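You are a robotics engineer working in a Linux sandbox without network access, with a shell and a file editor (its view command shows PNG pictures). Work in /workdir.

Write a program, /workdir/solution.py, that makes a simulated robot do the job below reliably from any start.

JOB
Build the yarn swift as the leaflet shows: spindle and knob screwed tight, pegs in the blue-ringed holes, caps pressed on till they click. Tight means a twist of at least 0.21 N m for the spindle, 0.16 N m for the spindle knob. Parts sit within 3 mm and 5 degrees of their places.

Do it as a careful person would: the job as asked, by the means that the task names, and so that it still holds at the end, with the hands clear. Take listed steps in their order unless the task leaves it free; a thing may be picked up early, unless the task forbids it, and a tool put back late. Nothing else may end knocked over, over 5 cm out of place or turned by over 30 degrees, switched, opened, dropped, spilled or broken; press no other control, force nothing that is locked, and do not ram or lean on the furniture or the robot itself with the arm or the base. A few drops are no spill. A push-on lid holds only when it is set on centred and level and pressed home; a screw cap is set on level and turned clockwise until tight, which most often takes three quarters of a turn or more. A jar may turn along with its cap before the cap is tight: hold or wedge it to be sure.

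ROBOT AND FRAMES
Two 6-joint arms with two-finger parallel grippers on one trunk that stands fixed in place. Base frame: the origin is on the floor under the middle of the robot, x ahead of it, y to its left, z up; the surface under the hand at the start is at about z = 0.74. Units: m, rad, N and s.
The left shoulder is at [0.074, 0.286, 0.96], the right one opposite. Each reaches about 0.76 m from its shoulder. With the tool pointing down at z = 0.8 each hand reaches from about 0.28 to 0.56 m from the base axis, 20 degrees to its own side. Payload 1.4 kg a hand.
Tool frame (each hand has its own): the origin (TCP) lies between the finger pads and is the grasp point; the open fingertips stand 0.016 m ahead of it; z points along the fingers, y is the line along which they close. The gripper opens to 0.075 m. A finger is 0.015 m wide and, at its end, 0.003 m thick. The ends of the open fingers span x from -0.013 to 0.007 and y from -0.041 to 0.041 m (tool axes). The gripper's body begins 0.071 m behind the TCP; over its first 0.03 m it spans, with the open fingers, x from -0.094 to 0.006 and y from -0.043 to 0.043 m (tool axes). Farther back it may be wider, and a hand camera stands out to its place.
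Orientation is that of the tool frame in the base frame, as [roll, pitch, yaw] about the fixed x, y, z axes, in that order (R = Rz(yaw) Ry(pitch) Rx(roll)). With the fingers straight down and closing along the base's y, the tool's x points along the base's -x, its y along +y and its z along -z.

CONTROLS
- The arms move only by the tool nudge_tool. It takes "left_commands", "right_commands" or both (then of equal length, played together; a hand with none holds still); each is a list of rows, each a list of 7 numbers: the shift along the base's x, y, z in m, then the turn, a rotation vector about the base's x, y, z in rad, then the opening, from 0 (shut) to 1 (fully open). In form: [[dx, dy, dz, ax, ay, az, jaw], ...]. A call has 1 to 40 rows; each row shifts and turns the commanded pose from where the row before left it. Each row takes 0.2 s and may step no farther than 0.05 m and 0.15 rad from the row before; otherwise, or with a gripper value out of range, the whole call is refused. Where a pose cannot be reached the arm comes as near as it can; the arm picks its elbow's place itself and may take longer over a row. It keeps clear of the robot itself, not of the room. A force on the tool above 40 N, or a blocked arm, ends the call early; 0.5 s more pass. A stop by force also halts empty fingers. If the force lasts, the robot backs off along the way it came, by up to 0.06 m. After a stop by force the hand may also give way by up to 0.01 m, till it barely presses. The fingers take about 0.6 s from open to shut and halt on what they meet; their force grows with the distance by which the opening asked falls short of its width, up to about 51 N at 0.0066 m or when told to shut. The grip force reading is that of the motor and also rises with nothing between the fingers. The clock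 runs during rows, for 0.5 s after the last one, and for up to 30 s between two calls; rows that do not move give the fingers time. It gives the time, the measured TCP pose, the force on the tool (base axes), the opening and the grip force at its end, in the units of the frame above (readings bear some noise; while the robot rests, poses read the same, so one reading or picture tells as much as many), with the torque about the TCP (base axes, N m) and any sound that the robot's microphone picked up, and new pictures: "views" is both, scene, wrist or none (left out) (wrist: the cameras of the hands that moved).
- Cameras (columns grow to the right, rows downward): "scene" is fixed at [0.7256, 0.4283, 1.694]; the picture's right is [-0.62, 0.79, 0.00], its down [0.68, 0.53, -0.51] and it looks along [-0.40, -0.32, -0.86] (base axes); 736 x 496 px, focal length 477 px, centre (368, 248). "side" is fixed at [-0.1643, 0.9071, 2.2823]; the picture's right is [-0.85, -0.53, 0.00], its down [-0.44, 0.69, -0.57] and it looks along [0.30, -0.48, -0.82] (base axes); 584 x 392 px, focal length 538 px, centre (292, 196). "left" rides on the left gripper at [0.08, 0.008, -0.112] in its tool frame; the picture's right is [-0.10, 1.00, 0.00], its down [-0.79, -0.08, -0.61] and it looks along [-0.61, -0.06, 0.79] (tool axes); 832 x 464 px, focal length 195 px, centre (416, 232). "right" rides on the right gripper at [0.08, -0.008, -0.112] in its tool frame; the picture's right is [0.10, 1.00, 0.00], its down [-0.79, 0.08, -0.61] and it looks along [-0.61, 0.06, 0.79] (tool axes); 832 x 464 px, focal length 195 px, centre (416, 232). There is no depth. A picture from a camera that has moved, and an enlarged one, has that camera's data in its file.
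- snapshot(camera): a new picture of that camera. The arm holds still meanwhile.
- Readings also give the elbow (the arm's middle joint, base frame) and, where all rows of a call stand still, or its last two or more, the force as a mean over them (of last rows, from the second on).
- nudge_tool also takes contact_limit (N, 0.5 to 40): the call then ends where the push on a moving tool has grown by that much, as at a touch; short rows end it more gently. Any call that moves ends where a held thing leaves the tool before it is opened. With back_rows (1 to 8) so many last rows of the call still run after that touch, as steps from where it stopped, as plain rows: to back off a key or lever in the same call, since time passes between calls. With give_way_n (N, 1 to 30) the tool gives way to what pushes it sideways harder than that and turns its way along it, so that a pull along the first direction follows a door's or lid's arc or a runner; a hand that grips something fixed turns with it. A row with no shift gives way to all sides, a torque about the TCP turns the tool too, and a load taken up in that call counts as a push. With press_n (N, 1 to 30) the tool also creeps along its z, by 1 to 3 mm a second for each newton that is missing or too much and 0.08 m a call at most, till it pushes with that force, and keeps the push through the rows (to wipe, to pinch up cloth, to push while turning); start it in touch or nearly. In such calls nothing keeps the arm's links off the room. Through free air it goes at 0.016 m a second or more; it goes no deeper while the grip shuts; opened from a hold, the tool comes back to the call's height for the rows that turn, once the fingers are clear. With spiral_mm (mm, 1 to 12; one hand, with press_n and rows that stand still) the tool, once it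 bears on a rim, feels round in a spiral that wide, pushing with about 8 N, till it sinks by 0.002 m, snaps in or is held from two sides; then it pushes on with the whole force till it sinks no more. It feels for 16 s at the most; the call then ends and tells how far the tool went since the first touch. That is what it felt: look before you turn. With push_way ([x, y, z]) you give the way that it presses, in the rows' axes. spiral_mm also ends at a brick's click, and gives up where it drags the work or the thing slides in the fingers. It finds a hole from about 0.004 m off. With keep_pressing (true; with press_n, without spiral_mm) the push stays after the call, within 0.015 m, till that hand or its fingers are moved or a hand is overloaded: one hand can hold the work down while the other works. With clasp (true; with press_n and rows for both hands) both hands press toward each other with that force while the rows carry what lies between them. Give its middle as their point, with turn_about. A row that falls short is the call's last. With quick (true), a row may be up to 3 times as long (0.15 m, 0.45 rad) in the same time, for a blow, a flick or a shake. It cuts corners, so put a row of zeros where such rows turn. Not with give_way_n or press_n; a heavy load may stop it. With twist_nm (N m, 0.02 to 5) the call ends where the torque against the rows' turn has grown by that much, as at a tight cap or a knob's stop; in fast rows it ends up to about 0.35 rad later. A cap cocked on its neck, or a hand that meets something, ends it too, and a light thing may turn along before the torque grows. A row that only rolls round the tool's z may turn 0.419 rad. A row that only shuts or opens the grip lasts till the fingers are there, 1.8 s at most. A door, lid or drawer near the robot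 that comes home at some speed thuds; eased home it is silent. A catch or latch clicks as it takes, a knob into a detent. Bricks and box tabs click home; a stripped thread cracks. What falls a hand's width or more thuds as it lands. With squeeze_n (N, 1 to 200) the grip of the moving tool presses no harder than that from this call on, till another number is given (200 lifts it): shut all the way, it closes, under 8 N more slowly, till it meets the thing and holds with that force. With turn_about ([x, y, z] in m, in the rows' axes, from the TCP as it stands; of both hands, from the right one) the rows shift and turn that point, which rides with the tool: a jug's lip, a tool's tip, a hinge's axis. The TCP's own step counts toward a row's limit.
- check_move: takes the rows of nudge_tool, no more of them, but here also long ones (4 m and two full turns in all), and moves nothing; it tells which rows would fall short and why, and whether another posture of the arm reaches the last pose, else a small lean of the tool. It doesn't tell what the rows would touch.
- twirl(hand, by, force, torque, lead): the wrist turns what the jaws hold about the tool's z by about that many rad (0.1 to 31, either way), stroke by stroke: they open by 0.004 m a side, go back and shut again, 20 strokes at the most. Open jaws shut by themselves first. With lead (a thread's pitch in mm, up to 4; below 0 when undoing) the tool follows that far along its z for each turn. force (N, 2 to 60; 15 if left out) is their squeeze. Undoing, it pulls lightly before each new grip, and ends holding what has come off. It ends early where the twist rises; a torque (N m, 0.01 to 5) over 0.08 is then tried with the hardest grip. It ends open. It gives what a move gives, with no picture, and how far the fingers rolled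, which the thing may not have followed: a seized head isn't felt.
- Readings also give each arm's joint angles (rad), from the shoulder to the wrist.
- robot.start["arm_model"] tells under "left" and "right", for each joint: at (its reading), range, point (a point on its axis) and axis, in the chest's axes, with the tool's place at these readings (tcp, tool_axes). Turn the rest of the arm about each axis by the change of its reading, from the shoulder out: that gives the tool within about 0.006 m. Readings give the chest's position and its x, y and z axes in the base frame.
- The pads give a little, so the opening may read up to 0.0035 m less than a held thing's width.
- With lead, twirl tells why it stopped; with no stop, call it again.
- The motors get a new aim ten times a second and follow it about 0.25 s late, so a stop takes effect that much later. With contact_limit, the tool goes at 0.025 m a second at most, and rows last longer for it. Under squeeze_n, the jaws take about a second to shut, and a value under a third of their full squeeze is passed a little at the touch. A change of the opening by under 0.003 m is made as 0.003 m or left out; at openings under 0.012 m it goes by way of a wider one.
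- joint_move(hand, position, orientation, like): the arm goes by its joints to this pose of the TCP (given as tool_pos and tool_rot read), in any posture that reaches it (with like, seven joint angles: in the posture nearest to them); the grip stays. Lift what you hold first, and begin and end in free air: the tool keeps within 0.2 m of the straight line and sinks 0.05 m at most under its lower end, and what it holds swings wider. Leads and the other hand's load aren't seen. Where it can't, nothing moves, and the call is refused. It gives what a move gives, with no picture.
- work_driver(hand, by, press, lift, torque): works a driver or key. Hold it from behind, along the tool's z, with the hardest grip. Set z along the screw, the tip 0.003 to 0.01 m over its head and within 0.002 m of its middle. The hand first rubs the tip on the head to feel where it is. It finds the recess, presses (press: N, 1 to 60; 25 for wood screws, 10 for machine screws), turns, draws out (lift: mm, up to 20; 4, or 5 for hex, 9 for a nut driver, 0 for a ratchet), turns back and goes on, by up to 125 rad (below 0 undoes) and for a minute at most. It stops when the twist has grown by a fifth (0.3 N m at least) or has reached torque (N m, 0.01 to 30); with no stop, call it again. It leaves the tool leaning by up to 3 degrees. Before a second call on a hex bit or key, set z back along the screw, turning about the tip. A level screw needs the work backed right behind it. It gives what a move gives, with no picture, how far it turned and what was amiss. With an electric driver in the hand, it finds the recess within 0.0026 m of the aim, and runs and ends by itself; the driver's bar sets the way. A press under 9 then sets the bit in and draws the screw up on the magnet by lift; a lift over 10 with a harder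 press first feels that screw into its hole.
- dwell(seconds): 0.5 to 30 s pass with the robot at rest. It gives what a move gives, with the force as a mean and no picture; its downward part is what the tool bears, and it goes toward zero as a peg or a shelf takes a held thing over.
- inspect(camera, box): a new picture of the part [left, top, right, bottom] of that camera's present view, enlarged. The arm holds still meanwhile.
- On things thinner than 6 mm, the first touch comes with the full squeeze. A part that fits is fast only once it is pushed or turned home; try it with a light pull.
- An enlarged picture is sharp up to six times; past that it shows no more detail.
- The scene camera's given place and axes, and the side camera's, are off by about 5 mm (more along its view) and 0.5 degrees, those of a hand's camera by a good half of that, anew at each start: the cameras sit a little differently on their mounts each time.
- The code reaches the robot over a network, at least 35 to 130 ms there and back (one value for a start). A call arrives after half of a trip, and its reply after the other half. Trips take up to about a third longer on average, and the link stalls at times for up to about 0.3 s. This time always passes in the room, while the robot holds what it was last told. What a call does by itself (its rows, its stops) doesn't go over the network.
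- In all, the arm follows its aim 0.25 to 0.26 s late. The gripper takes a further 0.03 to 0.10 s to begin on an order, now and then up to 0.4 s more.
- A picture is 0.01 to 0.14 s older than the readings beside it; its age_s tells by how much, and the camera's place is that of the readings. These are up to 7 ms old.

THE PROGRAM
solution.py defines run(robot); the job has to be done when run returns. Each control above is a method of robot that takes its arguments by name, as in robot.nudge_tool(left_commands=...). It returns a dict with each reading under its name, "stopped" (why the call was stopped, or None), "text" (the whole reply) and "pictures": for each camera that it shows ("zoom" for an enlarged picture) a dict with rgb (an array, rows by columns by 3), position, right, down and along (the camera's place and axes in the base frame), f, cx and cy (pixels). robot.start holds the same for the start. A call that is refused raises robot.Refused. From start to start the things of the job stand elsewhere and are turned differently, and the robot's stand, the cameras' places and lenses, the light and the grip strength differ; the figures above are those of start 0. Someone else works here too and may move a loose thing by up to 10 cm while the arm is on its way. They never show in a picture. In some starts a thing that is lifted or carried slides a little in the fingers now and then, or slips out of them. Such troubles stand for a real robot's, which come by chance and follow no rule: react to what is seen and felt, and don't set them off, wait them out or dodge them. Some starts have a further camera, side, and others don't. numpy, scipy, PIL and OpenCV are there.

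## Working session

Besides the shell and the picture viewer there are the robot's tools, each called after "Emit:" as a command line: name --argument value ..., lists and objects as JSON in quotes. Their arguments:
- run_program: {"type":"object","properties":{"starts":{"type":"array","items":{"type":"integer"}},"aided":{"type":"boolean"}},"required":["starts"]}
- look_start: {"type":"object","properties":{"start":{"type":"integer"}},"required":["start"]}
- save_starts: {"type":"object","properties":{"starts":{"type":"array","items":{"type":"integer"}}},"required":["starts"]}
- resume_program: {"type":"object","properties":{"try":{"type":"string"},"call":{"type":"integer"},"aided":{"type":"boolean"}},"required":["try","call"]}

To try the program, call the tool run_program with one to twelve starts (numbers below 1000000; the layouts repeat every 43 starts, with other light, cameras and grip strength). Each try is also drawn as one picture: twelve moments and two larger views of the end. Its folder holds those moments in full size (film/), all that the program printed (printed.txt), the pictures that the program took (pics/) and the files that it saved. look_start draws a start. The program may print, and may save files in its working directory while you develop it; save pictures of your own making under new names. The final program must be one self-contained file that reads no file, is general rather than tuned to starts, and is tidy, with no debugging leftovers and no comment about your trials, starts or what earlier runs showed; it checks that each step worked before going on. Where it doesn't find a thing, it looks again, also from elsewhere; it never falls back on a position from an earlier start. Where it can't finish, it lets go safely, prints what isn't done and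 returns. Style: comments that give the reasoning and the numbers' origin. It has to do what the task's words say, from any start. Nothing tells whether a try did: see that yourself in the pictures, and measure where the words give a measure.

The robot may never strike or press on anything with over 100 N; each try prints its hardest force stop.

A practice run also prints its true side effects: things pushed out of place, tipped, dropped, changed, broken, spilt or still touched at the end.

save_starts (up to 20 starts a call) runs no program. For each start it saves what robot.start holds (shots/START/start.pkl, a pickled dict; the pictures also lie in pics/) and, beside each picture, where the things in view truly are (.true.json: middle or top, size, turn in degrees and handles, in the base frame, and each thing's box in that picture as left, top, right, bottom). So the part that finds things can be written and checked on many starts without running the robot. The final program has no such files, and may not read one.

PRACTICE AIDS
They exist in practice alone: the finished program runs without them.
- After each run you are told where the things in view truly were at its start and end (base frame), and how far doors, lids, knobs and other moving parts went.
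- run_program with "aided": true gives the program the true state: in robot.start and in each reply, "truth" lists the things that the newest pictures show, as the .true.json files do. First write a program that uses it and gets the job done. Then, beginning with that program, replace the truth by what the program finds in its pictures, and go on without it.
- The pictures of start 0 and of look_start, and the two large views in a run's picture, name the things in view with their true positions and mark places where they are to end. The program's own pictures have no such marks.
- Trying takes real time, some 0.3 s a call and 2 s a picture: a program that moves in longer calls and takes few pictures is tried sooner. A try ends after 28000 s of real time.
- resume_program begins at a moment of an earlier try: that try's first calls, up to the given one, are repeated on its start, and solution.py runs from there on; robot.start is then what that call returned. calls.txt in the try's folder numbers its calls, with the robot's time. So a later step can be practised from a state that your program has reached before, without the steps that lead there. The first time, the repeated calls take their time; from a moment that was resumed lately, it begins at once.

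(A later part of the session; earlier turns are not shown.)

```bash
cd /workdir; cat src/k_fitting.py src/l_job.py; cat dev/dbg.py dev/main.py dev/build.sh
```

```text
# ---------------------------------------------------------------- fitting parts together

# Both threads are M8.
PITCH = 1.25 * MM


def assembly(bench, body):
    """All that is built together with the body, as far as it has play; the pale foot comes first."""
    while body.parent:
        body = body.parent
    return [body] + [thing for thing in bench.things if thing.rides_on(body) and thing is not body and thing.play is not None]


def seat_of(body, goal):
    return nearest_spin(body.shape, goal.T, body.T)


def height_over(body, goal):
    return (inv(goal.T) @ body.T)[2, 3]


def look_at_swift(bench, arm, body):
    """Measure the swift, with this part of it enlarged. Both must still be there."""
    swift = assembly(bench, body)
    shares = bench.look(arm, swift, body.middle)
    for part in (swift[0], body):
        if shares[part] < 0.35:
            raise Lost(part)


def look_at_joint(bench, arm, goal):
    """Measure the held part against its goal."""
    swift = assembly(bench, goal.target)
    shares = look_in_hand(bench, arm, swift, np.array([goal.T[:3, 3], arm.held.p]))
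    if shares[swift[0]] < 0.35:
        raise Lost(swift[0])
    if goal.target.shape is PEG and shares[goal.target] < 0.35:
        raise Lost(goal.target)


def line_up(bench, arm, goal, height, aside):
    """Bring the held part to this height over its goal, by looking and correcting. False if it needs a new plan."""
    body = arm.held
    for _ in range(5):
        look_at_joint(bench, arm, goal)
        wanted = shifted(seat_of(body, goal), Z * height + aside)
        miss = step_between(body.T, wanted)
        print(f"miss {off(body.T, wanted)}")  #dbg
        if norm(miss[:2]) > 0.025 or norm(miss[3:]) > 12 * DEG:
            return False
        if norm(miss[:2]) < 0.7 * MM and abs(miss[2]) < 2 * MM and norm(miss[3:]) < 0.8 * DEG:
            break
        # Sideways first, as long as the part is well above.
        if norm(miss[:2]) > 3 * MM and miss[2] < -5 * MM:
            arm.line(shifted(wanted, -Z * (miss[2] + 5 * MM)) @ arm.grasp, 0.3)
        arm.line(wanted @ arm.grasp, 0.3)
        if norm(miss[:2]) < 2 * MM and abs(miss[2]) < 3 * MM and norm(miss[3:]) < 2 * DEG:
            if norm((body.p - wanted[:3, 3])[:2]) > 0.7 * MM:
                arm.line(wanted @ arm.grasp, 0.3)
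            break
    return True


def lower(arm, goal, aside):
    """Let the held part down in steps, short ones where it enters, so that it bears with 5 N at most if it catches."""
    body = arm.held
    seat = shifted(seat_of(body, goal), aside)
    height = goal.entry + 0.004
    while height > goal.catch and body.p[2] - seat[2, 3] < height + 0.005:
        height = max(goal.catch, height - (0.003 if height > goal.entry - 0.003 else 0.008))
        arm.line(shifted(seat, Z * height) @ arm.grasp, 0.15, press=2 if height < goal.entry - 0.005 else 0.5)
        print(f"{height / MM:.0f}:{off(body.T, seat).split(' |')[0]})", end=" ")  #dbg


def insert(bench, arm, goal):
    """Put the held part on its goal. Where it lands on a rim, lift it and try again, ever farther to the side.

    The cross gives way by a centimetre under a part that has missed, so only a look tells whether it is in.
    """
    mark(bench, f"hover{bench.robot.n}")  #dbg
    for attempt in range(12):
        aside = rot(Z * 2.4 * attempt)[0] * 0.6 * MM * np.sqrt(max(0, attempt - 2))
        if not line_up(bench, arm, goal, goal.entry + 0.004, aside):
            return False
        hover = arm.hand.T
        lower(arm, goal, aside)
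        look_at_joint(bench, arm, goal)
        left = height_over(arm.held, goal) - goal.catch
        print(f"LEFT {left / MM:.1f}")  #dbg
        if left < min(3.5 * MM, (goal.entry - goal.catch) / 2):
            return True
        arm.line(shifted(hover, Z * 0.003), 0.3)
    return False


def ease(bench, arm, goal):
    """Take the load off before letting go, and bring the cross back level and toward its place.

    Let go while it is rocked, the cross would kick against the fingers and spin.
    """
    for body in assembly(bench, goal.target)[1:]:
        if body.goal:
            home = nearest_spin(body.shape, body.goal.local, body.local)
            turn = 0 if body.shape.is_round else yaw_of(inv(home) @ body.local)
            body.local = home @ pose(R=rot(Z * (turn - np.clip(turn, -10 * DEG, 10 * DEG))))
    arm.line(seat_of(arm.held, goal) @ arm.grasp, 0.15, press=0)


def build_in(body, goal):
    body.goal, body.play = goal, goal.play
    if goal.play is None:
        body.put(seat_of(body, goal))


def fit_part(bench, body, goal):
    """Fit a part that drops into its place, and look whether it stays there: 3 mm and 5 degrees are allowed."""
    arm = fetch(bench, body, goal)
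    if insert(bench, arm, goal):
        ease(bench, arm, goal)
        let_go(arm, goal.target)
        body.play = spread(0.4, 1.5, 1, 1.5)
        look_at_swift(bench, arm, body)
        miss = step_between(seat_of(body, goal), body.T)
        print(f"SEATED? {body.name} {off(body.T, seat_of(body, goal))}")  #dbg
        if norm(miss[:3]) < 3 * MM and norm(miss[3:5]) < 5 * DEG:
            build_in(body, goal)


def press_on(bench, cap, goal):
    """Press a cap down, ever harder, till it is heard to snap. The cross first rocks down by 9 mm."""
    arm = fetch(bench, cap, goal)
    arm.sounds, level = "", goal.T[2, 3]
    if not insert(bench, arm, goal):
        return
    seat = pose([*cap.p[:2], level - 0.009], cap.T[:3, :3])
    for press in (8, 12, 15, 18, 21, 24):
        if "snap" not in arm.sounds and cap.p[2] > seat[2, 3] - 0.013:
            arm.line(seat @ arm.grasp, 0.15, press=press)
            print(f"press {press} {off(cap.T, seat)}", end=" ")  #dbg
    ease(bench, arm, goal)
    if "snap" in arm.sounds:
        let_go(arm, goal.target)
        build_in(cap, goal)
        cap.play = spread(0.3, 1, 0.5, 1)
        look_at_swift(bench, arm, cap)
        print(f"SEATED? cap {off(cap.T, seat_of(cap, goal))}")  #dbg
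        build_in(cap, goal)


def twist_of(arm):
    """The twist on a screw: the lesser of what the roll joint's spring tells, less its friction, and the reading."""
    return min((arm.aim - arm.q - FRICTION)[5] * STIFFNESS[5], arm.reply[arm.side + "_ft_torque"][2])


def free_stroke(bench, arm, body, goal):
    """The hand's poses, 15 degrees apart, through the longest turn that it has room for on the screw's head."""
    hold = pose(Z * (12 if body.shape is SPINDLE else 17) * MM, DOWN) @ pose(-PAD)
    poses = shifted(goal.T, Z * max(0, height_over(body, goal))) @ spins(body.shape) @ hold
    stances = Stances(arm, poses[None], 0, [width_of(body.shape, hold)], bench.obstacles(arm, [body]), 0.01, (0.006,))
    return poses[stances.stroke()]


def turn(arm, stroke, goal, height):
    """One stroke: one move if the seat is far. Near it the twist is read every 15 degrees, then every 3."""
    arm.steer([arm.joints_for(stroke[0])], press=12)
    path = [arm.joints_for(shifted(T, -Z * PITCH * i / 24)) for i, T in enumerate(stroke)]
    if height > 2 * MM:
        arm.steer(path[1:], 0.8, press=12)
    else:
        steps, done = np.vstack([np.linspace(a, b, 5, endpoint=False) for a, b in zip(path, path[1:])]), 0
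        while done + 5 < len(steps) and twist_of(arm) < goal.twist:
            done += 5 if twist_of(arm) < 0.12 else 1
            arm.steer([steps[done]], 0.8, press=12)
            print(f"{twist_of(arm) * 100:.0f}", end=" ")  #dbg
    twist = twist_of(arm)
    print(f"twist {twist:.2f}")  #dbg
    arm.steer([arm.q], press=0)
    return twist


def screw_on(bench, body, goal):
    """Set a part on its thread and turn it down, stroke by stroke, till it is tight.

    The hand bears down with 12 N all the while. That gives the feet some 0.5 N m of hold on the mat: enough
    to tighten against, and they would slip before a thread came to harm.
    """
    width = 2 * body.shape.high[0]
    if body.parent is goal.target:
        clear_hands(bench)
        arm, stroke = max(((arm, free_stroke(bench, arm, body, goal)) for arm in bench.arms), key=lambda choice: len(choice[1]))
        arm.opening = width + 0.012
        for hand in stroke[:1]:
            bench.travel(arm, arm.joints_for(backed_off(hand, 0.04)))
    else:
        arm = fetch(bench, body, goal)
        if not insert(bench, arm, goal):
            return
        body.attach(goal.target)
        arm.held = None
    for number in range(40):
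        arm.jaws(width + 0.012)
        body.put(shifted(goal.T, Z * np.clip(height_over(body, goal), 0, goal.catch)))
        body.play = spread(0.1, 1.5, 0.1, 1)
        look_at_swift(bench, arm, body)
        stroke, height = free_stroke(bench, arm, body, goal), height_over(body, goal)
        if len(stroke) < 3:
            raise Trouble(f"no room to turn the {body.name}")
        now = np.argmax(stroke[:, :3, 0] @ arm.hand.T[:3, 0])
        arm.steer([arm.joints_for(T) for T in stroke[now::-1]])
        print(f"stroke {number} h {height / MM:.1f} hand {off(arm.hand.T, stroke[0]).split(' |')[0]}) yaw {yaw_of(goal.T) / DEG:.0f}", end=" ")  #dbg
        arm.jaws(0)
        # A twist that comes while the part is still high is a jam, not the seat.
        if abs(arm.width - width) < 0.005 and turn(arm, stroke, goal, height) >= goal.twist and height < 3.5 * MM:
            build_in(body, goal)
            arm.jaws(width + 0.012)
            arm.rise(0.06)
            return
    raise Trouble(f"the {body.name} didn't become tight")


def square_cross(bench, cross):
    """Look at the finished swift. If the cross has spun from its place, lead it back by a cap between open fingers."""
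    caps = [thing for thing in bench.things if thing.shape is CAP]
    holds = np.array([hold for hold in grips(CAP)[0] if hold[2, 2] < -0.8])
    options = []
    for arm, cap in itertools.product(bench.arms, caps):
        poses = cap.T @ spins(CAP) @ holds[:, None]
        outward = np.abs(poses[..., :3, 1] @ unit((cap.p - cross.p) * [1, 1, 0]))
        options.append((arm, cap, Stances(arm, poses, 6 * outward, [0.03] * len(holds), bench.obstacles(arm, [cap]), 0.04, (0.007,))))
    arm, cap, (cost, hand, opening) = min(((arm, cap, stances.best(hold)) for arm, cap, stances in options for hold in range(len(holds))),
                                          key=lambda option: option[2][0])
    if cost == np.inf:
        raise Trouble("no cap can be reached to turn the cross by")
    hold = inv(cap.T) @ hand
    park(bench, bench.other(arm))
    arm.opening = opening
    bench.travel(arm, arm.joints_for(backed_off(hand, 0.04)))
    look_at_swift(bench, arm, cap.parent)
    amiss = step_between(cross.T, seat_of(cross, cross.goal))[5]
    print(f"CROSS {amiss / DEG:.1f}")  #dbg
    if 2 * DEG < abs(amiss) and norm((cap.T @ hold - hand)[:3, 3]) < 0.015:
        hand = cap.T @ hold
        arm.line(backed_off(hand, 0.02))
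        arm.line(hand)
        arm.jaws(0.033)
        for share in (0.5, 1):
            spin = rot(Z * share * np.clip(amiss, -20 * DEG, 20 * DEG))
            arm.line(turned(hand, spin, cross.p), 0.08)
        cross.put(turned(cross.T, spin, cross.p))
        arm.jaws(0.033)
        arm.jaws(opening)
        arm.rise(0.04)
    return abs(amiss) <= 2 * DEG


# ---------------------------------------------------------------- the job

ARM_TURN = 45 * DEG
BLUE_HOLE = 0.15


def choose_site(bench, foot):
    """Where to build: clear of all else, and within reach for the bars, the screws and all four pegs."""
    table = bench.things[0]
    obstacles = [thing for thing in bench.things[1:] if thing is not foot] + [bench.stand]
    layers = [(PALE_FOOT, 0, 0), (DARK_FOOT, 0, 90 * DEG), (PALE_ARM, 0.054, ARM_TURN), (DARK_ARM, 0.054, ARM_TURN + 90 * DEG)]
    holes = np.array([rot(Z * (ARM_TURN + i * 90 * DEG)) @ X * BLUE_HOLE for i in range(4)])
    # The hand must still get at the small parts from above when the cross is on.
    columns = [Body("column", PEG, pose([*thing.middle[:2], TABLE_TOP])) for thing in obstacles if thing.shape.is_round]

    def strain(T):
        def beyond(arm, points, easy):
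            return (max(0, np.linalg.norm((np.atleast_2d(points) - arm.foot[:3, 3])[:, :2], axis=1).max() - easy) / 0.02) ** 2

        # Upright, a hand reaches 0.46 m from its arm's foot, and 0.42 m all the way round; leaning by 45 degrees,
        # 0.58 m with ease. The right hand is to set all four pegs, since a peg can't well be passed on.
        return (min(beyond(bench.left, T[:3, 3], 0.46), 4) + beyond(bench.right, apply(T, holes), 0.58) / 2
                + min(beyond(bench.right, T[:3, 3], 0.43), 2 + beyond(bench.left, T[:3, 3], 0.42)))

    def crowding(T):
        ghosts = [Body("ghost", shape, T @ flat(Z * z, yaw)) for shape, z, yaw in layers]
        ghosts += [Body("ghost", PEG, T @ pose(hole + Z * 0.06)) for hole in holes]
        gap = room(ghosts, obstacles, 0.06)
        if gap < 0.008 or not all(on_mat(table, apply(bar.T, bar.shape.corners), 0.01) for bar in ghosts[:2]):
            return np.inf
        return 0.05 / gap + sum(8 * (1 - room([column], ghosts[2:], 0.05) / 0.05) ** 2 for column in columns)

    here = foot.T
    sites = [flat([*bench.random.uniform([0.3, -0.15], [0.5, 0.2]), TABLE_TOP], bench.random.uniform(0, np.pi)) for _ in range(3000)]
    # Leaving the foot where it lies saves a move, which is worth some strain.
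    least, best = strain(here) + crowding(here) - 1.5 if not foot.parent and angle(foot.axis, Z) < 3 * DEG else np.inf, None
    for T in sorted(sites, key=strain):
        if strain(T) + 0.8 > least:
            break
        least, best = min((least, best), (strain(T) + crowding(T), T), key=lambda site: site[0])
    print(f"site {least:.1f}", None if best is None else (best[:2, 3].round(3), round(yaw_of(best) / DEG)), "from", here[:2, 3].round(3))  #dbg
    return best


def lay_foot(bench, foot, goal):
    """Lay the pale foot, stud up, where the swift can be built."""
    site = choose_site(bench, foot)
    if site is not None:
        arm = fetch(bench, foot, Goal(Body("site", T=site), np.eye(4)))
        set_down(bench, arm, nearest_spin(PALE_FOOT, site, foot.T) @ arm.grasp)
        if not examine(bench, arm, foot):
            raise Lost(foot)
    if angle(foot.axis, Z) < 3 * DEG:
        foot.goal, foot.play = goal, spread(2, 0.4, 0.15, 1.5)


Step = collections.namedtuple("Step", "number name action parts goal")


def leaflet(kit):
    """The leaflet's steps. The heights follow from the parts' sizes; the twists are well over the 0.21 and 0.16 N m asked."""
    foot, cross = kit.pale_foot, kit.pale_arm
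    holes = [Goal(bar, pose([x, 0, 0.006]), 0.014, play=spread(0.3, 0.5, 1.5, 1))
             for bar in (kit.pale_arm, kit.dark_arm) for x in (-BLUE_HOLE, BLUE_HOLE)]
    return [
        Step(1, "lay the pale foot", lay_foot, [foot], Goal(foot, np.eye(4))),
        Step(2, "fit the dark foot", fit_part, [kit.dark_foot], Goal(foot, flat(Z * 0, 90 * DEG), 0.026)),
        Step(3, "screw the spindle on", screw_on, [kit.spindle], Goal(foot, pose(Z * 0.024), 0.014, 0.0075, twist=0.36)),
        Step(4, "fit the bush", fit_part, [kit.bush], Goal(foot, pose(Z * 0.042), 0.045)),
        Step(5, "fit the pale arm", fit_part, [cross], Goal(foot, flat(Z * 0.054, ARM_TURN), 0.033, play=spread(0.4, 0.4, 1.5, 2))),
        Step(6, "fit the dark arm", fit_part, [kit.dark_arm], Goal(cross, flat(Z * 0, 90 * DEG), 0.033)),
        Step(7, "screw the knob on", screw_on, [kit.knob], Goal(foot, pose(Z * 0.075), 0.012, 0.0065, twist=0.3)),
        *(Step(8, "fit a peg", fit_part, kit.pegs, hole) for hole in holes),
        *(Step(9, "press a cap on", press_on, kit.caps, Goal(peg, pose(Z * 0.109), 0.008, 0.002)) for peg in kit.pegs)]


def undone(bench, steps):
    """The steps still to do. Of like ones the farthest comes first, so that the arm needn't reach over a peg."""
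    return sorted((step for step in steps if all(part.goal is not step.goal for part in step.parts)),
                  key=lambda step: (step.number, -norm(step.goal.T[:3, 3] - bench.right.foot[:3, 3])))


def next_part(bench, parts):
    """Of the like parts not yet built in: the one that was begun with, else the one with the most room round it."""
    def freedom(part):
        return room([part], [thing for thing in bench.things[1:] if thing is not part and thing.shape is not RACK], 0.04)

    return max((part for part in parts if part.goal is None), key=lambda part: (part.parent is not None, freedom(part)))


def build(bench, kit, steps):
    """Do the first step that isn't done till none is left, finding again whatever gets lost on the way."""
    tries = collections.Counter()
    while True:
        step = next(iter(undone(bench, steps)), None)
        mark(bench, f"step{len(steps) - len(undone(bench, steps))}_{tries[step and step.goal]}")  #dbg
        tries[step and step.goal] += 1
        if tries[step and step.goal] > 10:
            raise Trouble("ten tries failed")
        try:
            if step:
                step.action(bench, next_part(bench, step.parts), step.goal)
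            elif square_cross(bench, kit.pale_arm):
                return
        except Lost as lost:
            body = lost.args[0]
            print("LOST", body.name)  #dbg
            mark(bench, f"lost{bench.robot.n}")  #dbg
            for arm in bench.arms:
                if arm.held is body:
                    arm.held = None
                    body.attach(None)
            seek(bench, body)
        except Trouble as trouble:
            print("Starting the step anew:", trouble)
            mark(bench, f"trouble{bench.robot.n}")  #dbg
            clear_hands(bench)

# ---- development helpers
import os,pickle,time,glob,json
from PIL import Image
np.set_printoptions(precision=2,suppress=True,linewidth=170)
def off(A,B):
    d=step_between(B,A); return '('+' '.join(f'{v:.1f}' for v in d[:3]/MM)+' | '+' '.join(f'{v:.1f}' for v in d[3:]/DEG)+')'
def draw(picture,fitted,bodies,reach=1.5):
    im=picture.rgb.clip(0,255).astype(np.uint8)
    for b in fitted:
        e=Edges(picture,b,bodies)
        if not len(e.local): continue
        e.search(reach*MM); _,miss,_=e.misses()
        ok=(np.abs(miss)<0.5*MM+0.8/e.scale)&(e.weight>0.1)
        for p,o,c in zip(picture.project(apply(b.T,e.local)),ok,e.crease):
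            cv2.circle(im,tuple(np.round((p-0.5)*16).astype(int)),18,((0,0,255) if c else (255,0,255)) if o else (255,0,0),-1,cv2.LINE_AA,4)
    return im
SHOTS=[0]
def shot(pictures,fitted,bodies,tag):
    SHOTS[0]+=1; ims=[draw(p,fitted,bodies) for p in pictures]; H=max(i.shape[0] for i in ims)
    Image.fromarray(np.hstack([np.pad(i,((0,H-i.shape[0]),(0,0),(0,0))) for i in ims])).save(f's{SHOTS[0]:03d}_{tag}.jpg',quality=80)
    print(f'[{SHOTS[0]}]',end=' ')
_SHAPES={k:v for k,v in list(globals().items()) if isinstance(v,Shape)}
_CLASSES={k:v for k,v in list(globals().items()) if isinstance(v,type) and k in('Body','Arm','Bench','Kit','Goal','Solid','Shape','Step')}
_FUNCS={k:globals()[k] for k in('lay_foot','fit_part','screw_on','press_on')}
def save_state(b,name):
    class P(pickle.Pickler):
        def persistent_id(s,o):
            if isinstance(o,Shape):
                for k,v in _SHAPES.items():
                    if v is o: return k
                return 'none'
            if isinstance(o,type) and o.__name__ in _CLASSES: return o.__name__
            if callable(o) and getattr(o,'__name__','') in _FUNCS: return o.__name__
            if o is b.robot and o is not None: return 'robot'
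            if isinstance(o,Picture) or (isinstance(o,dict) and 'rgb' in o): return 'none'
    with open(name+'.pkl','wb') as f: P(f).dump(b)
def load_state(robot,path):
    class U(pickle.Unpickler):
        def persistent_load(s,k): return robot if k=='robot' else None if k=='none' else {**_SHAPES,**_CLASSES,**_FUNCS}[k]
    b=U(open(path,'rb')).load()
    for a in b.arms: a.hand.shape=hand_shape(round(a.width/MM))
    return b
class Counted:
    def __init__(s,r): s.r=r; s.n=0; s.start=r.start; s.Refused=r.Refused
    def __getattr__(s,k):
        f=getattr(s.r,k)
        def g(**kw):
            s.n+=1; r=f(**kw)
            extra=[l for l in r['text'].split('\n')[1:] if not l.startswith(('left_','right_','chest ','clock')) and 'joints allow' not in l and l.strip()] if k not in('snapshot','inspect') else []
            if r.get('stopped') or extra: print('   !',k,s.n,r.get('stopped'),'|'.join(extra)[:400])
            return r
        return g
import traceback
def here(): return int(os.path.basename(os.getcwd()).split('start')[1])
def resumed(robot,run,name):
    b=load_state(Counted(robot),f'/workdir/runs/{run}_start{here()}/{name}.pkl')
    b.robot.n=getattr(b,'ncalls',0); return b
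def mark(b,name):
    b.ncalls=b.robot.n
    if name=='take': return save_state(b,f'take{b.ncalls}')
    save_state(b,name); print(f'== {name} call {b.robot.n} t {max(a.reply["clock"] for a in b.arms):.0f} cpu {time.process_time():.0f}')
def guarded(b,f):
    try: f(b,b.kit)
    except Exception as e:
        tb=traceback.extract_tb(e.__traceback__); print('CRASH',repr(e),' < '.join(f'{t.name}:{t.lineno}' for t in tb[::-1][:6])); mark(b,'crash')
RESUME=None
def go(b,k):
    if not b.things: survey(b,k)
    build(b,k,b.steps)
    clear_hands(b); print('ALL DONE cross',yaw_of(k.pale_arm.local)/DEG)
def run(robot):
    if RESUME: b=resumed(robot,*RESUME)
    else: b=Bench(Counted(robot)); b.kit=Kit(); b.steps=leaflet(b.kit)
    guarded(b,go)
#!/bin/sh
# dev/build.sh [final]: concatenates src into solution.py; the development build keeps the #dbg lines and ends with dev/main.py
cd /workdir
if [ "$1" = final ]; then cat src/[a-z]_*.py | grep -v '#dbg$' > solution.py
else (cat src/[a-y]_*.py; cat dev/dbg.py; cat dev/main.py) > solution.py; fi
```

```bash
cd /workdir; cat /tmp/z.py; cat dev/lib.py dev/util.py; grep -v "stops so far" runs/026_start1/printed.txt | cut -c1-330 | tail -90 | head -80
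```

```text
import sys; sys.path.insert(0,'/workdir/dev')
from util import *
# usage: z.py scale cols run:n,n,n[w] ...
ims=[]
for a in sys.argv[3:]:
    d,ns=a.split(':'); d=d.replace('_','_start')
    for n in ns.split(','):
        im=np.array(Image.open(glob.glob(f'/workdir/runs/{d}/s{int(n.rstrip("w")):03d}_*.jpg')[0])); im=im[:,:832] if n.endswith('w') else im[:,-832:]
        im=im.copy(); cv2.putText(im,f'{d[-2:]}:{n}',(5,30),0,1,(255,255,0),2); ims.append(im)
montage(ims,int(sys.argv[2]),scale=float(sys.argv[1]))
import glob,sys,os,json,pickle,time
sys.path.insert(0,'/workdir/dev')
from util import montage,loadpic,planeview
for _f in sorted(glob.glob('/workdir/src/[a-y]_*.py'))+['/workdir/dev/dbg.py']: exec(compile(open(_f).read(),_f,'exec'))
SH={'pale swift foot':PALE_FOOT,'dark swift foot':DARK_FOOT,'pale swift arm':PALE_ARM,'dark swift arm':DARK_ARM,'spindle':SPINDLE,'nylon bush':BUSH,'spindle knob':KNOB,'skein peg':PEG,'peg cap':CAP,'peg rack':RACK,'bar rest':REST}
def truthlist(s):
    out={}
    for f in glob.glob(f'/workdir/shots/{s}/pics/*.true.json'):
        for t in json.load(open(f))['things']: out[t['name'],tuple(t['centre'])]=t
    return list(out.values())
def truebodies(things,flatonly=True):
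    B=[]
    for t in things:
        if t['name'] not in SH or (t['tilt']>1 and flatonly): continue
        yaw=(t['yaw']+(90 if t['name'] in('peg rack','bar rest') else 0))*DEG
        B.append(Body(t['name'],SH[t['name']],flat([*t['centre'][:2],t['foot_top_z'][0]],yaw)))
    have={b.name:b for b in B}
    if 'peg rack' in have and 'bar rest' not in have: B.append(Body('bar rest',REST,shifted(have['peg rack'].T,[.04,.67,0])))
    if 'bar rest' in have and 'peg rack' not in have: B.append(Body('peg rack',RACK,shifted(have['bar rest'].T,[-.04,-.67,0])))
    return B
def wire(picture,bodies,k=1,col=(255,0,0),im=None):
    if im is None: im=cv2.resize(picture.rgb.clip(0,255).astype(np.uint8),None,fx=k,fy=k,interpolation=cv2.INTER_CUBIC)
    for b in bodies:
        eye=apply(inv(b.T),picture.camera.p)
        for so in b.shape.solids:
            f=so.height(eye)>0;a_,b_=f[so.face_a],f[so.face_b]
            for i in np.flatnonzero((a_!=b_)|(a_&so.sharp)):
                P=apply(b.T,[so.starts[i],so.ends[i]])
                if ((P-picture.camera.p)@picture.camera.axis).min()<0.01:continue
                u=np.round((picture.project(P)*k-0.5)*16).clip(-1e6,1e6).astype(int)
                cv2.line(im,tuple(u[0]),tuple(u[1]),col,1,cv2.LINE_AA,4)
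    return im
NAMES={'pale foot':'pale swift foot','dark foot':'dark swift foot','pale arm':'pale swift arm','dark arm':'dark swift arm','spindle':'spindle','bush':'nylon bush','knob':'spindle knob','peg':'skein peg','cap':'peg cap','rack':'peg rack','rest':'bar rest'}
def report(b,s,lim=4):
    TL=truthlist(s%43)
    if not TL: return
    TB={t.name:t for t in truebodies(TL)}; sh=b.things[0].p-TB['bar rest'].p-[.16,-.335,0]
    for x in b.things[1:]:
        tr=[t for t in TL if t['name']==NAMES.get(x.name)]
        if not tr: continue
        t=min(tr,key=lambda t:norm(x.middle-sh-t['centre'])); e=(x.middle-sh-t['centre'])*1000; ti=angle(x.axis,Z)/DEG
        if norm(e)>lim or abs(ti-t['tilt'])>8: print(f"[{x.name} {e.round().astype(int)} {ti:.0f}/{t['tilt']}]",end=' ')
    print('things',len(b.things))
import json,pickle,glob,numpy as np,cv2
from PIL import Image
def loadpic(path):
    d=json.load(open(path[:-4]+'.json'))
    for k in ('position','right','down','along'): d[k]=np.array(d[k],float)
    d['rgb']=np.array(Image.open(path).convert('RGB'))
    return d
def proj(p,X):
    X=np.asarray(X,float)-p['position']
    z=X@p['along']
    return np.stack([p['cx']+p['f']*(X@p['right'])/z,p['cy']+p['f']*(X@p['down'])/z],-1)
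def ortho(p,z,x0,x1,y0,y1,res):
    xs=np.arange(x1,x0,-res);ys=np.arange(y1,y0,-res)
    X=np.stack(np.broadcast_arrays(xs[:,None],ys[None,:],z),-1)
    uv=(proj(p,X)-0.5).astype(np.float32)
    return cv2.remap(p['rgb'],uv[...,0],uv[...,1],cv2.INTER_LINEAR)
def montage(ims,n,out='/tmp/m.png',scale=1):
    H=max(i.shape[0] for i in ims);W=max(i.shape[1] for i in ims)
    M=np.zeros((H*((len(ims)+n-1)//n),W*n,3),np.uint8)
    for i,im in enumerate(ims): M[(i//n)*H:(i//n)*H+im.shape[0],(i%n)*W:(i%n)*W+im.shape[1]]=im
    if scale!=1: M=cv2.resize(M,None,fx=scale,fy=scale,interpolation=cv2.INTER_AREA)
    Image.fromarray(M).save(out)
def planeview(p,o,a,b,ha,hb,res=0.0001,grid=0.005):
    o,a,b=map(lambda v:np.array(v,float),(o,a,b))
    us=np.arange(-ha,ha,res);vs=np.arange(-hb,hb,res)
    X=o+us[None,:,None]*a+vs[:,None,None]*b
    uv=(proj(p,X)-0.5).astype(np.float32)
    im=cv2.remap(p['rgb'],uv[...,0],uv[...,1],cv2.INTER_CUBIC)
    for k in range(-100,100):
        i=int(round((k*grid+ha)/res)); j=int(round((k*grid+hb)/res))
        c=(255,0,0) if k==0 else (255,0,255) if k%2==0 else (0,0,255)
        if 0<=i<im.shape[1]: im[::6,i]=c
        if 0<=j<im.shape[0]: im[j,::6]=c
    return im
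twist 0.02
twist 0.10
twist 0.02
twist 0.04
twist 0.01
twist 0.07
9 twist 0.09
7 twist 0.07
5 twist 0.05
2 twist 0.02
4 twist 0.04
40 twist 0.40
== step3_0 call 389 t 629 cpu 114
plan bush 4.1 stops 0 [('r', 17, 7, 0.8), ('r', 17, 15, 0.3)]
examine bush 0.94 (-0.6 -0.3 -0.8 | -2.1 0.9 -0.2) tilt 15
examine bush 0.96 (-0.1 -0.3 -0.2 | -0.4 0.1 -0.1) tilt 16
width 42.6
[57] bush 1.00/278 in hand (-0.0 -0.2 0.9 | -0.0 0.1 0.1) plan bush 0.3 stops 0 [('r', 0, 15, 0.3)]
== hover403 call 403 t 649 cpu 117
[58] bush 0.97/274 in hand (0.1 0.0 0.3 | -0.2 0.1 0.1) miss (0.2 -0.9 13.0 | 0.4 -0.2 0.0)
[59] bush 0.95/276 in hand (0.1 -0.0 -0.1 | 0.1 0.1 0.1) miss (0.1 -0.8 0.1 | -0.6 0.3 -0.0)
0:(-0.4 -0.8 1.1) [60] bush 0.86/228 in hand (0.1 0.0 -0.5 | 0.2 0.0 0.0) LEFT 1.3
[61]  SEATED? bush (-0.9 -0.7 1.3 | -0.3 0.3 -0.0)
== step4_0 call 425 t 666 cpu 119
plan pale arm 4.0 stops 0 [('l', 24, 16, 0.6), ('l', 24, 15, 0.4)]
examine pale arm 0.85 (-1.5 -1.8 0.3 | -4.2 0.1 0.0) tilt 0
examine pale arm 0.89 (0.3 0.4 -0.0 | -0.0 -0.0 0.0) tilt 0
width 35.8
[64] pale arm 0.90/262 in hand (0.0 0.2 0.1 | 0.3 0.2 -0.1) plan pale arm 0.4 stops 0 [('l', 0, 15, 0.4)]
== hover439 call 439 t 688 cpu 121
[65] pale arm 0.90/252 in hand (-0.0 -0.0 -0.1 | 0.2 0.3 0.1) miss (0.4 1.8 12.6 | -0.2 -0.5 0.2)
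[66] pale arm 0.86/244 in hand (-0.0 -0.0 0.1 | 0.1 0.3 0.1) miss (0.5 1.9 -0.8 | -0.4 -0.3 -0.0)
0:(-0.2 1.1 0.4) [67] pale arm 0.84/234 in hand (-0.0 0.0 -0.2 | 0.0 0.2 0.0) LEFT 0.7
[68]  SEATED? pale arm (-0.7 1.1 0.3 | -1.0 0.6 0.3)
== step5_0 call 460 t 704 cpu 125
plan dark arm 4.0 stops 0 [('l', 24, 15, 0.5), ('l', 24, 15, 0.4)]
examine dark arm 0.85 (-0.8 0.1 1.0 | 0.9 0.0 0.1) tilt 0
examine dark arm 0.86 (0.5 -0.3 -0.1 | 0.0 -0.0 -0.1) tilt 0
width 35.8
[71] dark arm 0.87/287 in hand (-0.1 -1.0 1.1 | 0.2 0.2 -0.0) plan dark arm 0.4 stops 0 [('l', 0, 15, 0.4)]
== hover472 call 472 t 720 cpu 127
[72] dark arm 0.87/282 in hand (-0.1 -0.3 -0.3 | 0.3 0.2 0.1) miss (0.1 -1.4 12.9 | -0.1 0.2 -0.4)
[73] dark arm 0.88/273 in hand (-0.1 -0.1 -0.2 | 0.1 0.2 0.1) miss (-0.6 -0.3 1.3 | -0.1 0.8 -0.2)
0:(-1.1 0.6 -0.9) [74] dark arm 0.84/264 in hand (-0.1 0.2 -0.8 | 0.1 0.1 0.0) LEFT 0.0
[75]  SEATED? dark arm (-1.5 -0.0 0.5 | 0.2 0.9 -0.5)
== step6_0 call 491 t 735 cpu 130
plan knob 5.6 stops 0 [('r', 18, 0, 0.6), ('r', 18, 1, 2.0)]
examine knob 0.89 (-6.0 -0.7 -0.5 | -0.1 0.0 -0.2) tilt 0
examine knob 0.90 (0.4 -0.0 -0.1 | 0.0 0.0 -0.1) tilt 0
width 34.2
[78] knob 0.90/146 in hand (0.1 -0.6 2.4 | 0.4 0.0 0.0) plan knob 1.7 stops 0 [('r', 0, 1, 1.7)]
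== hover504 call 504 t 758 cpu 134
[79] knob 0.78/136 in hand (0.0 0.0 0.5 | -0.6 -0.1 -0.1) miss (0.2 -0.6 12.2 | 0.5 0.3 0.0)
[80] knob 0.79/146 in hand (0.2 0.1 0.1 | -0.6 -0.1 -0.0) miss (3.2 -0.5 2.8 | 0.4 -0.9 0.0)
[81] knob 0.82/146 in hand (0.1 0.1 0.0 | -0.8 -0.1 -0.1) miss (0.2 -0.0 1.6 | 0.3 -0.8 0.0)
6:(0.6 0.4 7.5) [82] knob 0.83/149 in hand (0.1 0.2 0.5 | -1.3 -0.1 -0.1) LEFT 1.1
[83] knob 0.04/226 [84] knob 0.03/226 LOST knob
== lost523 call 523 t 771 cpu 140
seek knob
knob 1.00
== step6_1 call 526 t 771 cpu 143
Starting the step anew: no grip brings the knob to its place
== trouble526 call 526 t 771 cpu 150
== step6_2 call 527 t 790 cpu 151
Starting the step anew: no grip brings the knob to its place
== trouble527 call 527 t 790 cpu 158
== step6_3 call 527 t 790 cpu 158
Starting the step anew: no grip brings the knob to its place
== trouble527 call 527 t 790 cpu 165
== step6_4 call 527 t 790 cpu 165
Starting the step anew: no grip brings the knob to its place
== trouble527 call 527 t 790 cpu 171
== step6_5 call 527 t 790 cpu 171
Starting the step anew: no grip brings the knob to its place
== trouble527 call 527 t 790 cpu 178
== step6_6 call 527 t 790 cpu 178
Starting the step anew: no grip brings the knob to its place
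== trouble527 call 527 t 790 cpu 185
== step6_7 call 527 t 790 cpu 185
Starting the step anew: no grip brings the knob to its place
```

```bash
cd /workdir; python /tmp/z.py 0.8 2 026_1:78,79,81,82,83,83w; grep -n "!" runs/026_start1/printed.txt | grep -v "stops so far" | cut -c1-400 | head -20; grep -n "stops so far" runs/026_start1/printed.txt | head -2 | cut -c1-500; sed -n 500,526p runs/026_start1/calls.txt | cut -c1-220
```

```text
26:[13]    ! nudge_tool 80 None the right forearm leant on something, up to 5 N
28:[14]    ! nudge_tool 83 None the right forearm leant on something, up to 8 N
29:   ! nudge_tool 84 None the right forearm leant on something, up to 13 N
30:at grip (25.1 -3.3 15.6 | -0.7 -6.5 -0.3)    ! nudge_tool 85 None the right forearm leant on something, up to 15 N
32:   ! nudge_tool 86 None the right forearm leant on something, up to 14 N
33:   ! nudge_tool 87 None the right forearm leant on something, up to 14 N
35:   ! nudge_tool 88 None the right forearm leant on something, up to 4 N
37:[15]    ! nudge_tool 91 None the right forearm leant on something, up to 7 N
39:[16]    ! nudge_tool 94 None the right forearm leant on something, up to 13 N
40:   ! nudge_tool 95 None the right forearm leant on something, up to 17 N
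41:at grip (25.0 -4.1 12.7 | -0.4 -6.7 -0.1)    ! nudge_tool 96 None the right forearm leant on something, up to 18 N
43:   ! nudge_tool 97 None the right forearm leant on something, up to 18 N
44:   ! nudge_tool 98 None the right forearm leant on something, up to 17 N
46:   ! nudge_tool 99 None the right forearm leant on something, up to 8 N
48:[17]    ! nudge_tool 102 None the right forearm leant on something, up to 11 N
50:[18]    ! nudge_tool 105 None the right forearm leant on something, up to 17 N
51:   ! nudge_tool 106 None the right forearm leant on something, up to 22 N
52:at grip (26.6 -3.0 12.1 | -0.6 -6.8 -0.3)    ! nudge_tool 107 None the right forearm leant on something, up to 22 N
54:   ! nudge_tool 108 None the right forearm leant on something, up to 23 N
55:   ! nudge_tool 109 None the right forearm leant on something, up to 22 N
62:   ! nudge_tool 117 stopped in row 2 (right hand): the arm was blocked (forearm on something outside); the commanded pose is now the measured one the right forearm leant on something, up to 24 N|stops so far: 1|stopped in row 2 (right hand): the arm was blocked (forearm on something outside); the commanded pose is now the measured one
65:   ! nudge_tool 118 None stops so far: 1
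500 750.6 s nudge_tool
501 752.0 s nudge_tool
502 752.2 s snapshot
503 752.3 s inspect
504 757.6 s nudge_tool
505 757.7 s snapshot
506 757.9 s inspect
507 759.8 s nudge_tool
508 759.9 s snapshot
509 760.0 s inspect
510 761.8 s nudge_tool
511 762.0 s snapshot
512 762.1 s inspect
513 763.9 s nudge_tool
514 764.7 s nudge_tool
515 766.0 s nudge_tool
516 767.0 s nudge_tool
517 768.1 s nudge_tool
518 768.9 s nudge_tool
519 769.0 s snapshot
520 769.2 s inspect
521 771.2 s nudge_tool
522 771.4 s snapshot
523 771.5 s inspect
524 773.6 s snapshot
525 773.7 s snapshot
526 773.9 s snapshot
```

View /tmp/m.png

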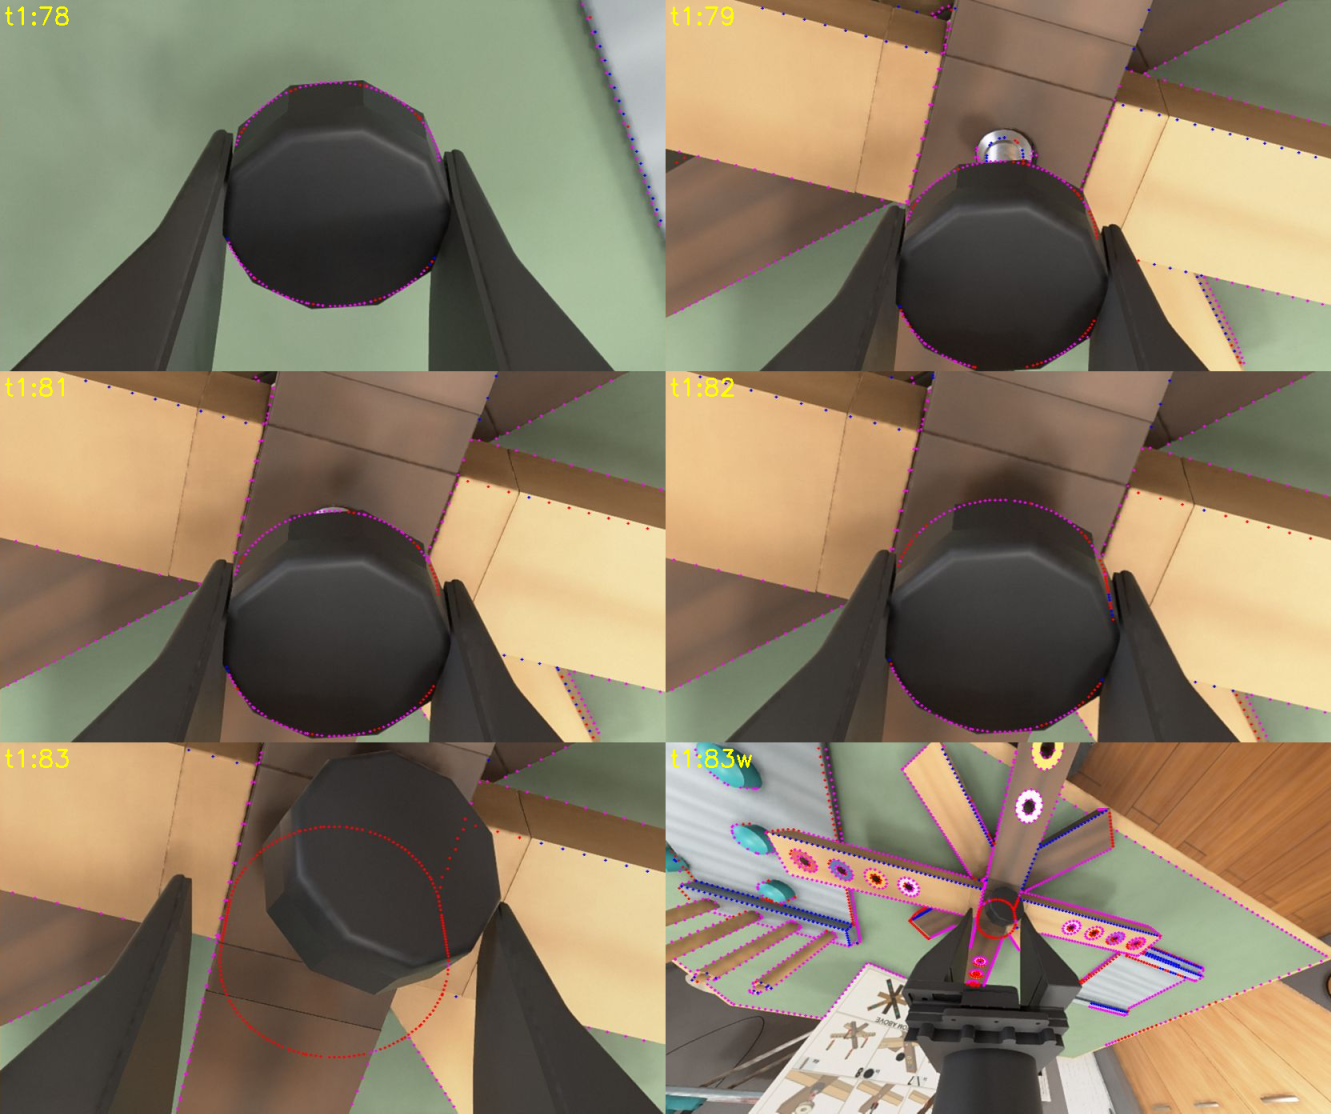

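```bash
cd /workdir; sed -n 1,66p runs/026_start1/printed.txt | cut -c1-260 | grep -v "leant on something, up to [0-9]* N$"; python /tmp/z.py 0.8 2 026_1:13w,14w,16w,18w
```

```text
leaflet 0.97 rack 0.85 pale foot 0.96 pale arm 0.67 dark foot 0.88 dark arm 0.72 rest 0.86
cap 0.96 cap 0.85 cap 0.92 cap 0.80 bush 0.85 spindle 0.77 knob 0.91
== step0_0 call 21 t 47 cpu 45
site 4.6 (array([ 0.41, -0.  ]), 52) from [0.5  0.04]
plan pale foot 5.4 stops 0 [('l', 23, 15, 1.2), ('l', 23, 15, 1.2)]
examine pale foot 0.95 (0.5 -0.8 -0.9 | -0.2 -0.0 -0.2) tilt 0
[1] examine pale foot 0.97 (0.0 -1.8 -0.3 | 0.1 -0.0 -0.0) tilt 0
[2] at grip (-0.3 -0.3 0.4 | 0.0 -0.0 0.0) width 39.6
[3] pale foot 0.93/338 in hand (0.8 -0.1 0.8 | -0.1 -0.1 -0.2) plan pale foot 1.1 stops 0 [('l', 0, 15, 1.1)]
[4] pale foot 0.93/335 in hand (1.0 -0.1 -0.2 | 0.1 -0.1 -0.3) set down (0.6 -0.3 1.7 | -0.2 -0.1 -0.0)
examine pale foot 0.95 (0.5 3.3 0.2 | 0.0 -0.0 -0.5) tilt 0
[5] == step1_0 call 43 t 103 cpu 51
plan dark foot 4.2 stops 0 [('l', 23, 15, 0.5), ('l', 23, 15, 0.7)]
examine dark foot 0.97 (0.5 -0.3 -0.4 | -0.2 0.3 0.0) tilt 0
[6] examine dark foot 0.97 (0.1 -0.1 -0.2 | 0.0 -0.1 -0.1) tilt 0
[7] at grip (0.4 0.4 1.2 | 0.0 -0.2 -0.0) width 39.6
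[8] dark foot 0.98/298 in hand (0.6 0.3 0.9 | 0.2 0.0 -0.1) plan dark foot 0.6 stops 0 [('l', 0, 15, 0.6)]
== hover56 call 56 t 118 cpu 53
[9] dark foot 0.95/279 in hand (0.5 -0.2 0.2 | -0.0 -0.0 -0.1) miss (-3.7 2.4 15.0 | 0.0 -0.0 -0.2)
[10] dark foot 0.95/276 in hand (0.4 -0.0 -0.0 | -0.0 -0.0 -0.1) miss (0.1 -0.6 1.1 | -0.1 0.0 0.1)
27:(-2.2 1.5 24.5) 24:(-1.6 1.2 24.4) 21:(-0.9 1.1 18.4) 13:(-1.1 0.8 8.4) 5:(-1.5 1.0 1.0) 0:(-1.6 0.9 -1.9) [11] dark foot 0.98/266 in hand (0.5 0.3 -0.4 | -0.0 0.0 -0.0) LEFT -0.5
[12]  SEATED? dark foot (-0.9 0.4 -0.2 | 0.3 0.4 -0.1)
== step2_0 call 75 t 132 cpu 56
plan spindle 16.6 stops 20 [('r', 11, 31, 3.2), ('r', np.int64(11), 55, 3.9), ('l', 18, 0, 1.8), ('l', 18, 0, 1.7)]
examine spindle 0.86 (-0.8 1.2 0.5 | -1.6 2.2 -0.9) tilt 105
examine spindle 0.78 (-1.1 -0.3 0.1 | -0.2 0.3 -0.3) tilt 105
width 0.0
plan spindle 17.0 stops 20 [('r', 11, 34, 3.6), ('r', np.int64(11), 55, 3.9), ('l', 18, 0, 1.8), ('l', 18, 0, 1.7)]
examine spindle 0.87 (-1.2 3.5 -0.2 | -0.3 -0.6 -1.4) tilt 105
examine spindle 0.87 (0.0 -0.2 0.3 | 0.3 0.2 -0.1) tilt 105
width 0.0
plan spindle 17.5 stops 20 [('r', 11, 34, 4.1), ('r', np.int64(11), 55, 3.9), ('l', 18, 0, 1.8), ('l', 18, 0, 1.7)]
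examine spindle 0.88 (1.1 1.0 -0.3 | -0.2 -0.2 0.4) tilt 105
examine spindle 0.90 (-0.3 0.1 0.0 | -0.0 0.4 0.1) tilt 105
width 0.0
plan spindle 17.9 stops 20 [('r', 11, 34, 4.5), ('r', np.int64(11), 55, 3.9), ('l', 18, 0, 1.8), ('l', 18, 0, 1.7)]
examine spindle 0.90 (0.1 -0.3 -0.1 | 0.7 0.0 2.8) tilt 105
examine spindle 0.87 (0.1 0.9 0.2 | -0.2 -0.0 -0.1) tilt 105
   ! nudge_tool 117 stopped in row 2 (right hand): the arm was blocked (forearm on something outside); the commanded pose is now the measured one the right forearm leant on something, up to 24 N|stops so far: 1|stopped in row 2 (right hand): the arm was blocke
Starting the step anew: the right arm was stopped: stopped in row 2 (right hand): the arm was blocked (forearm on something outside); the commanded pose is now the measured one
== trouble117 call 117 t 179 cpu 64
   ! nudge_tool 118 None stops so far: 1
   ! nudge_tool 119 None stops so far: 1
```

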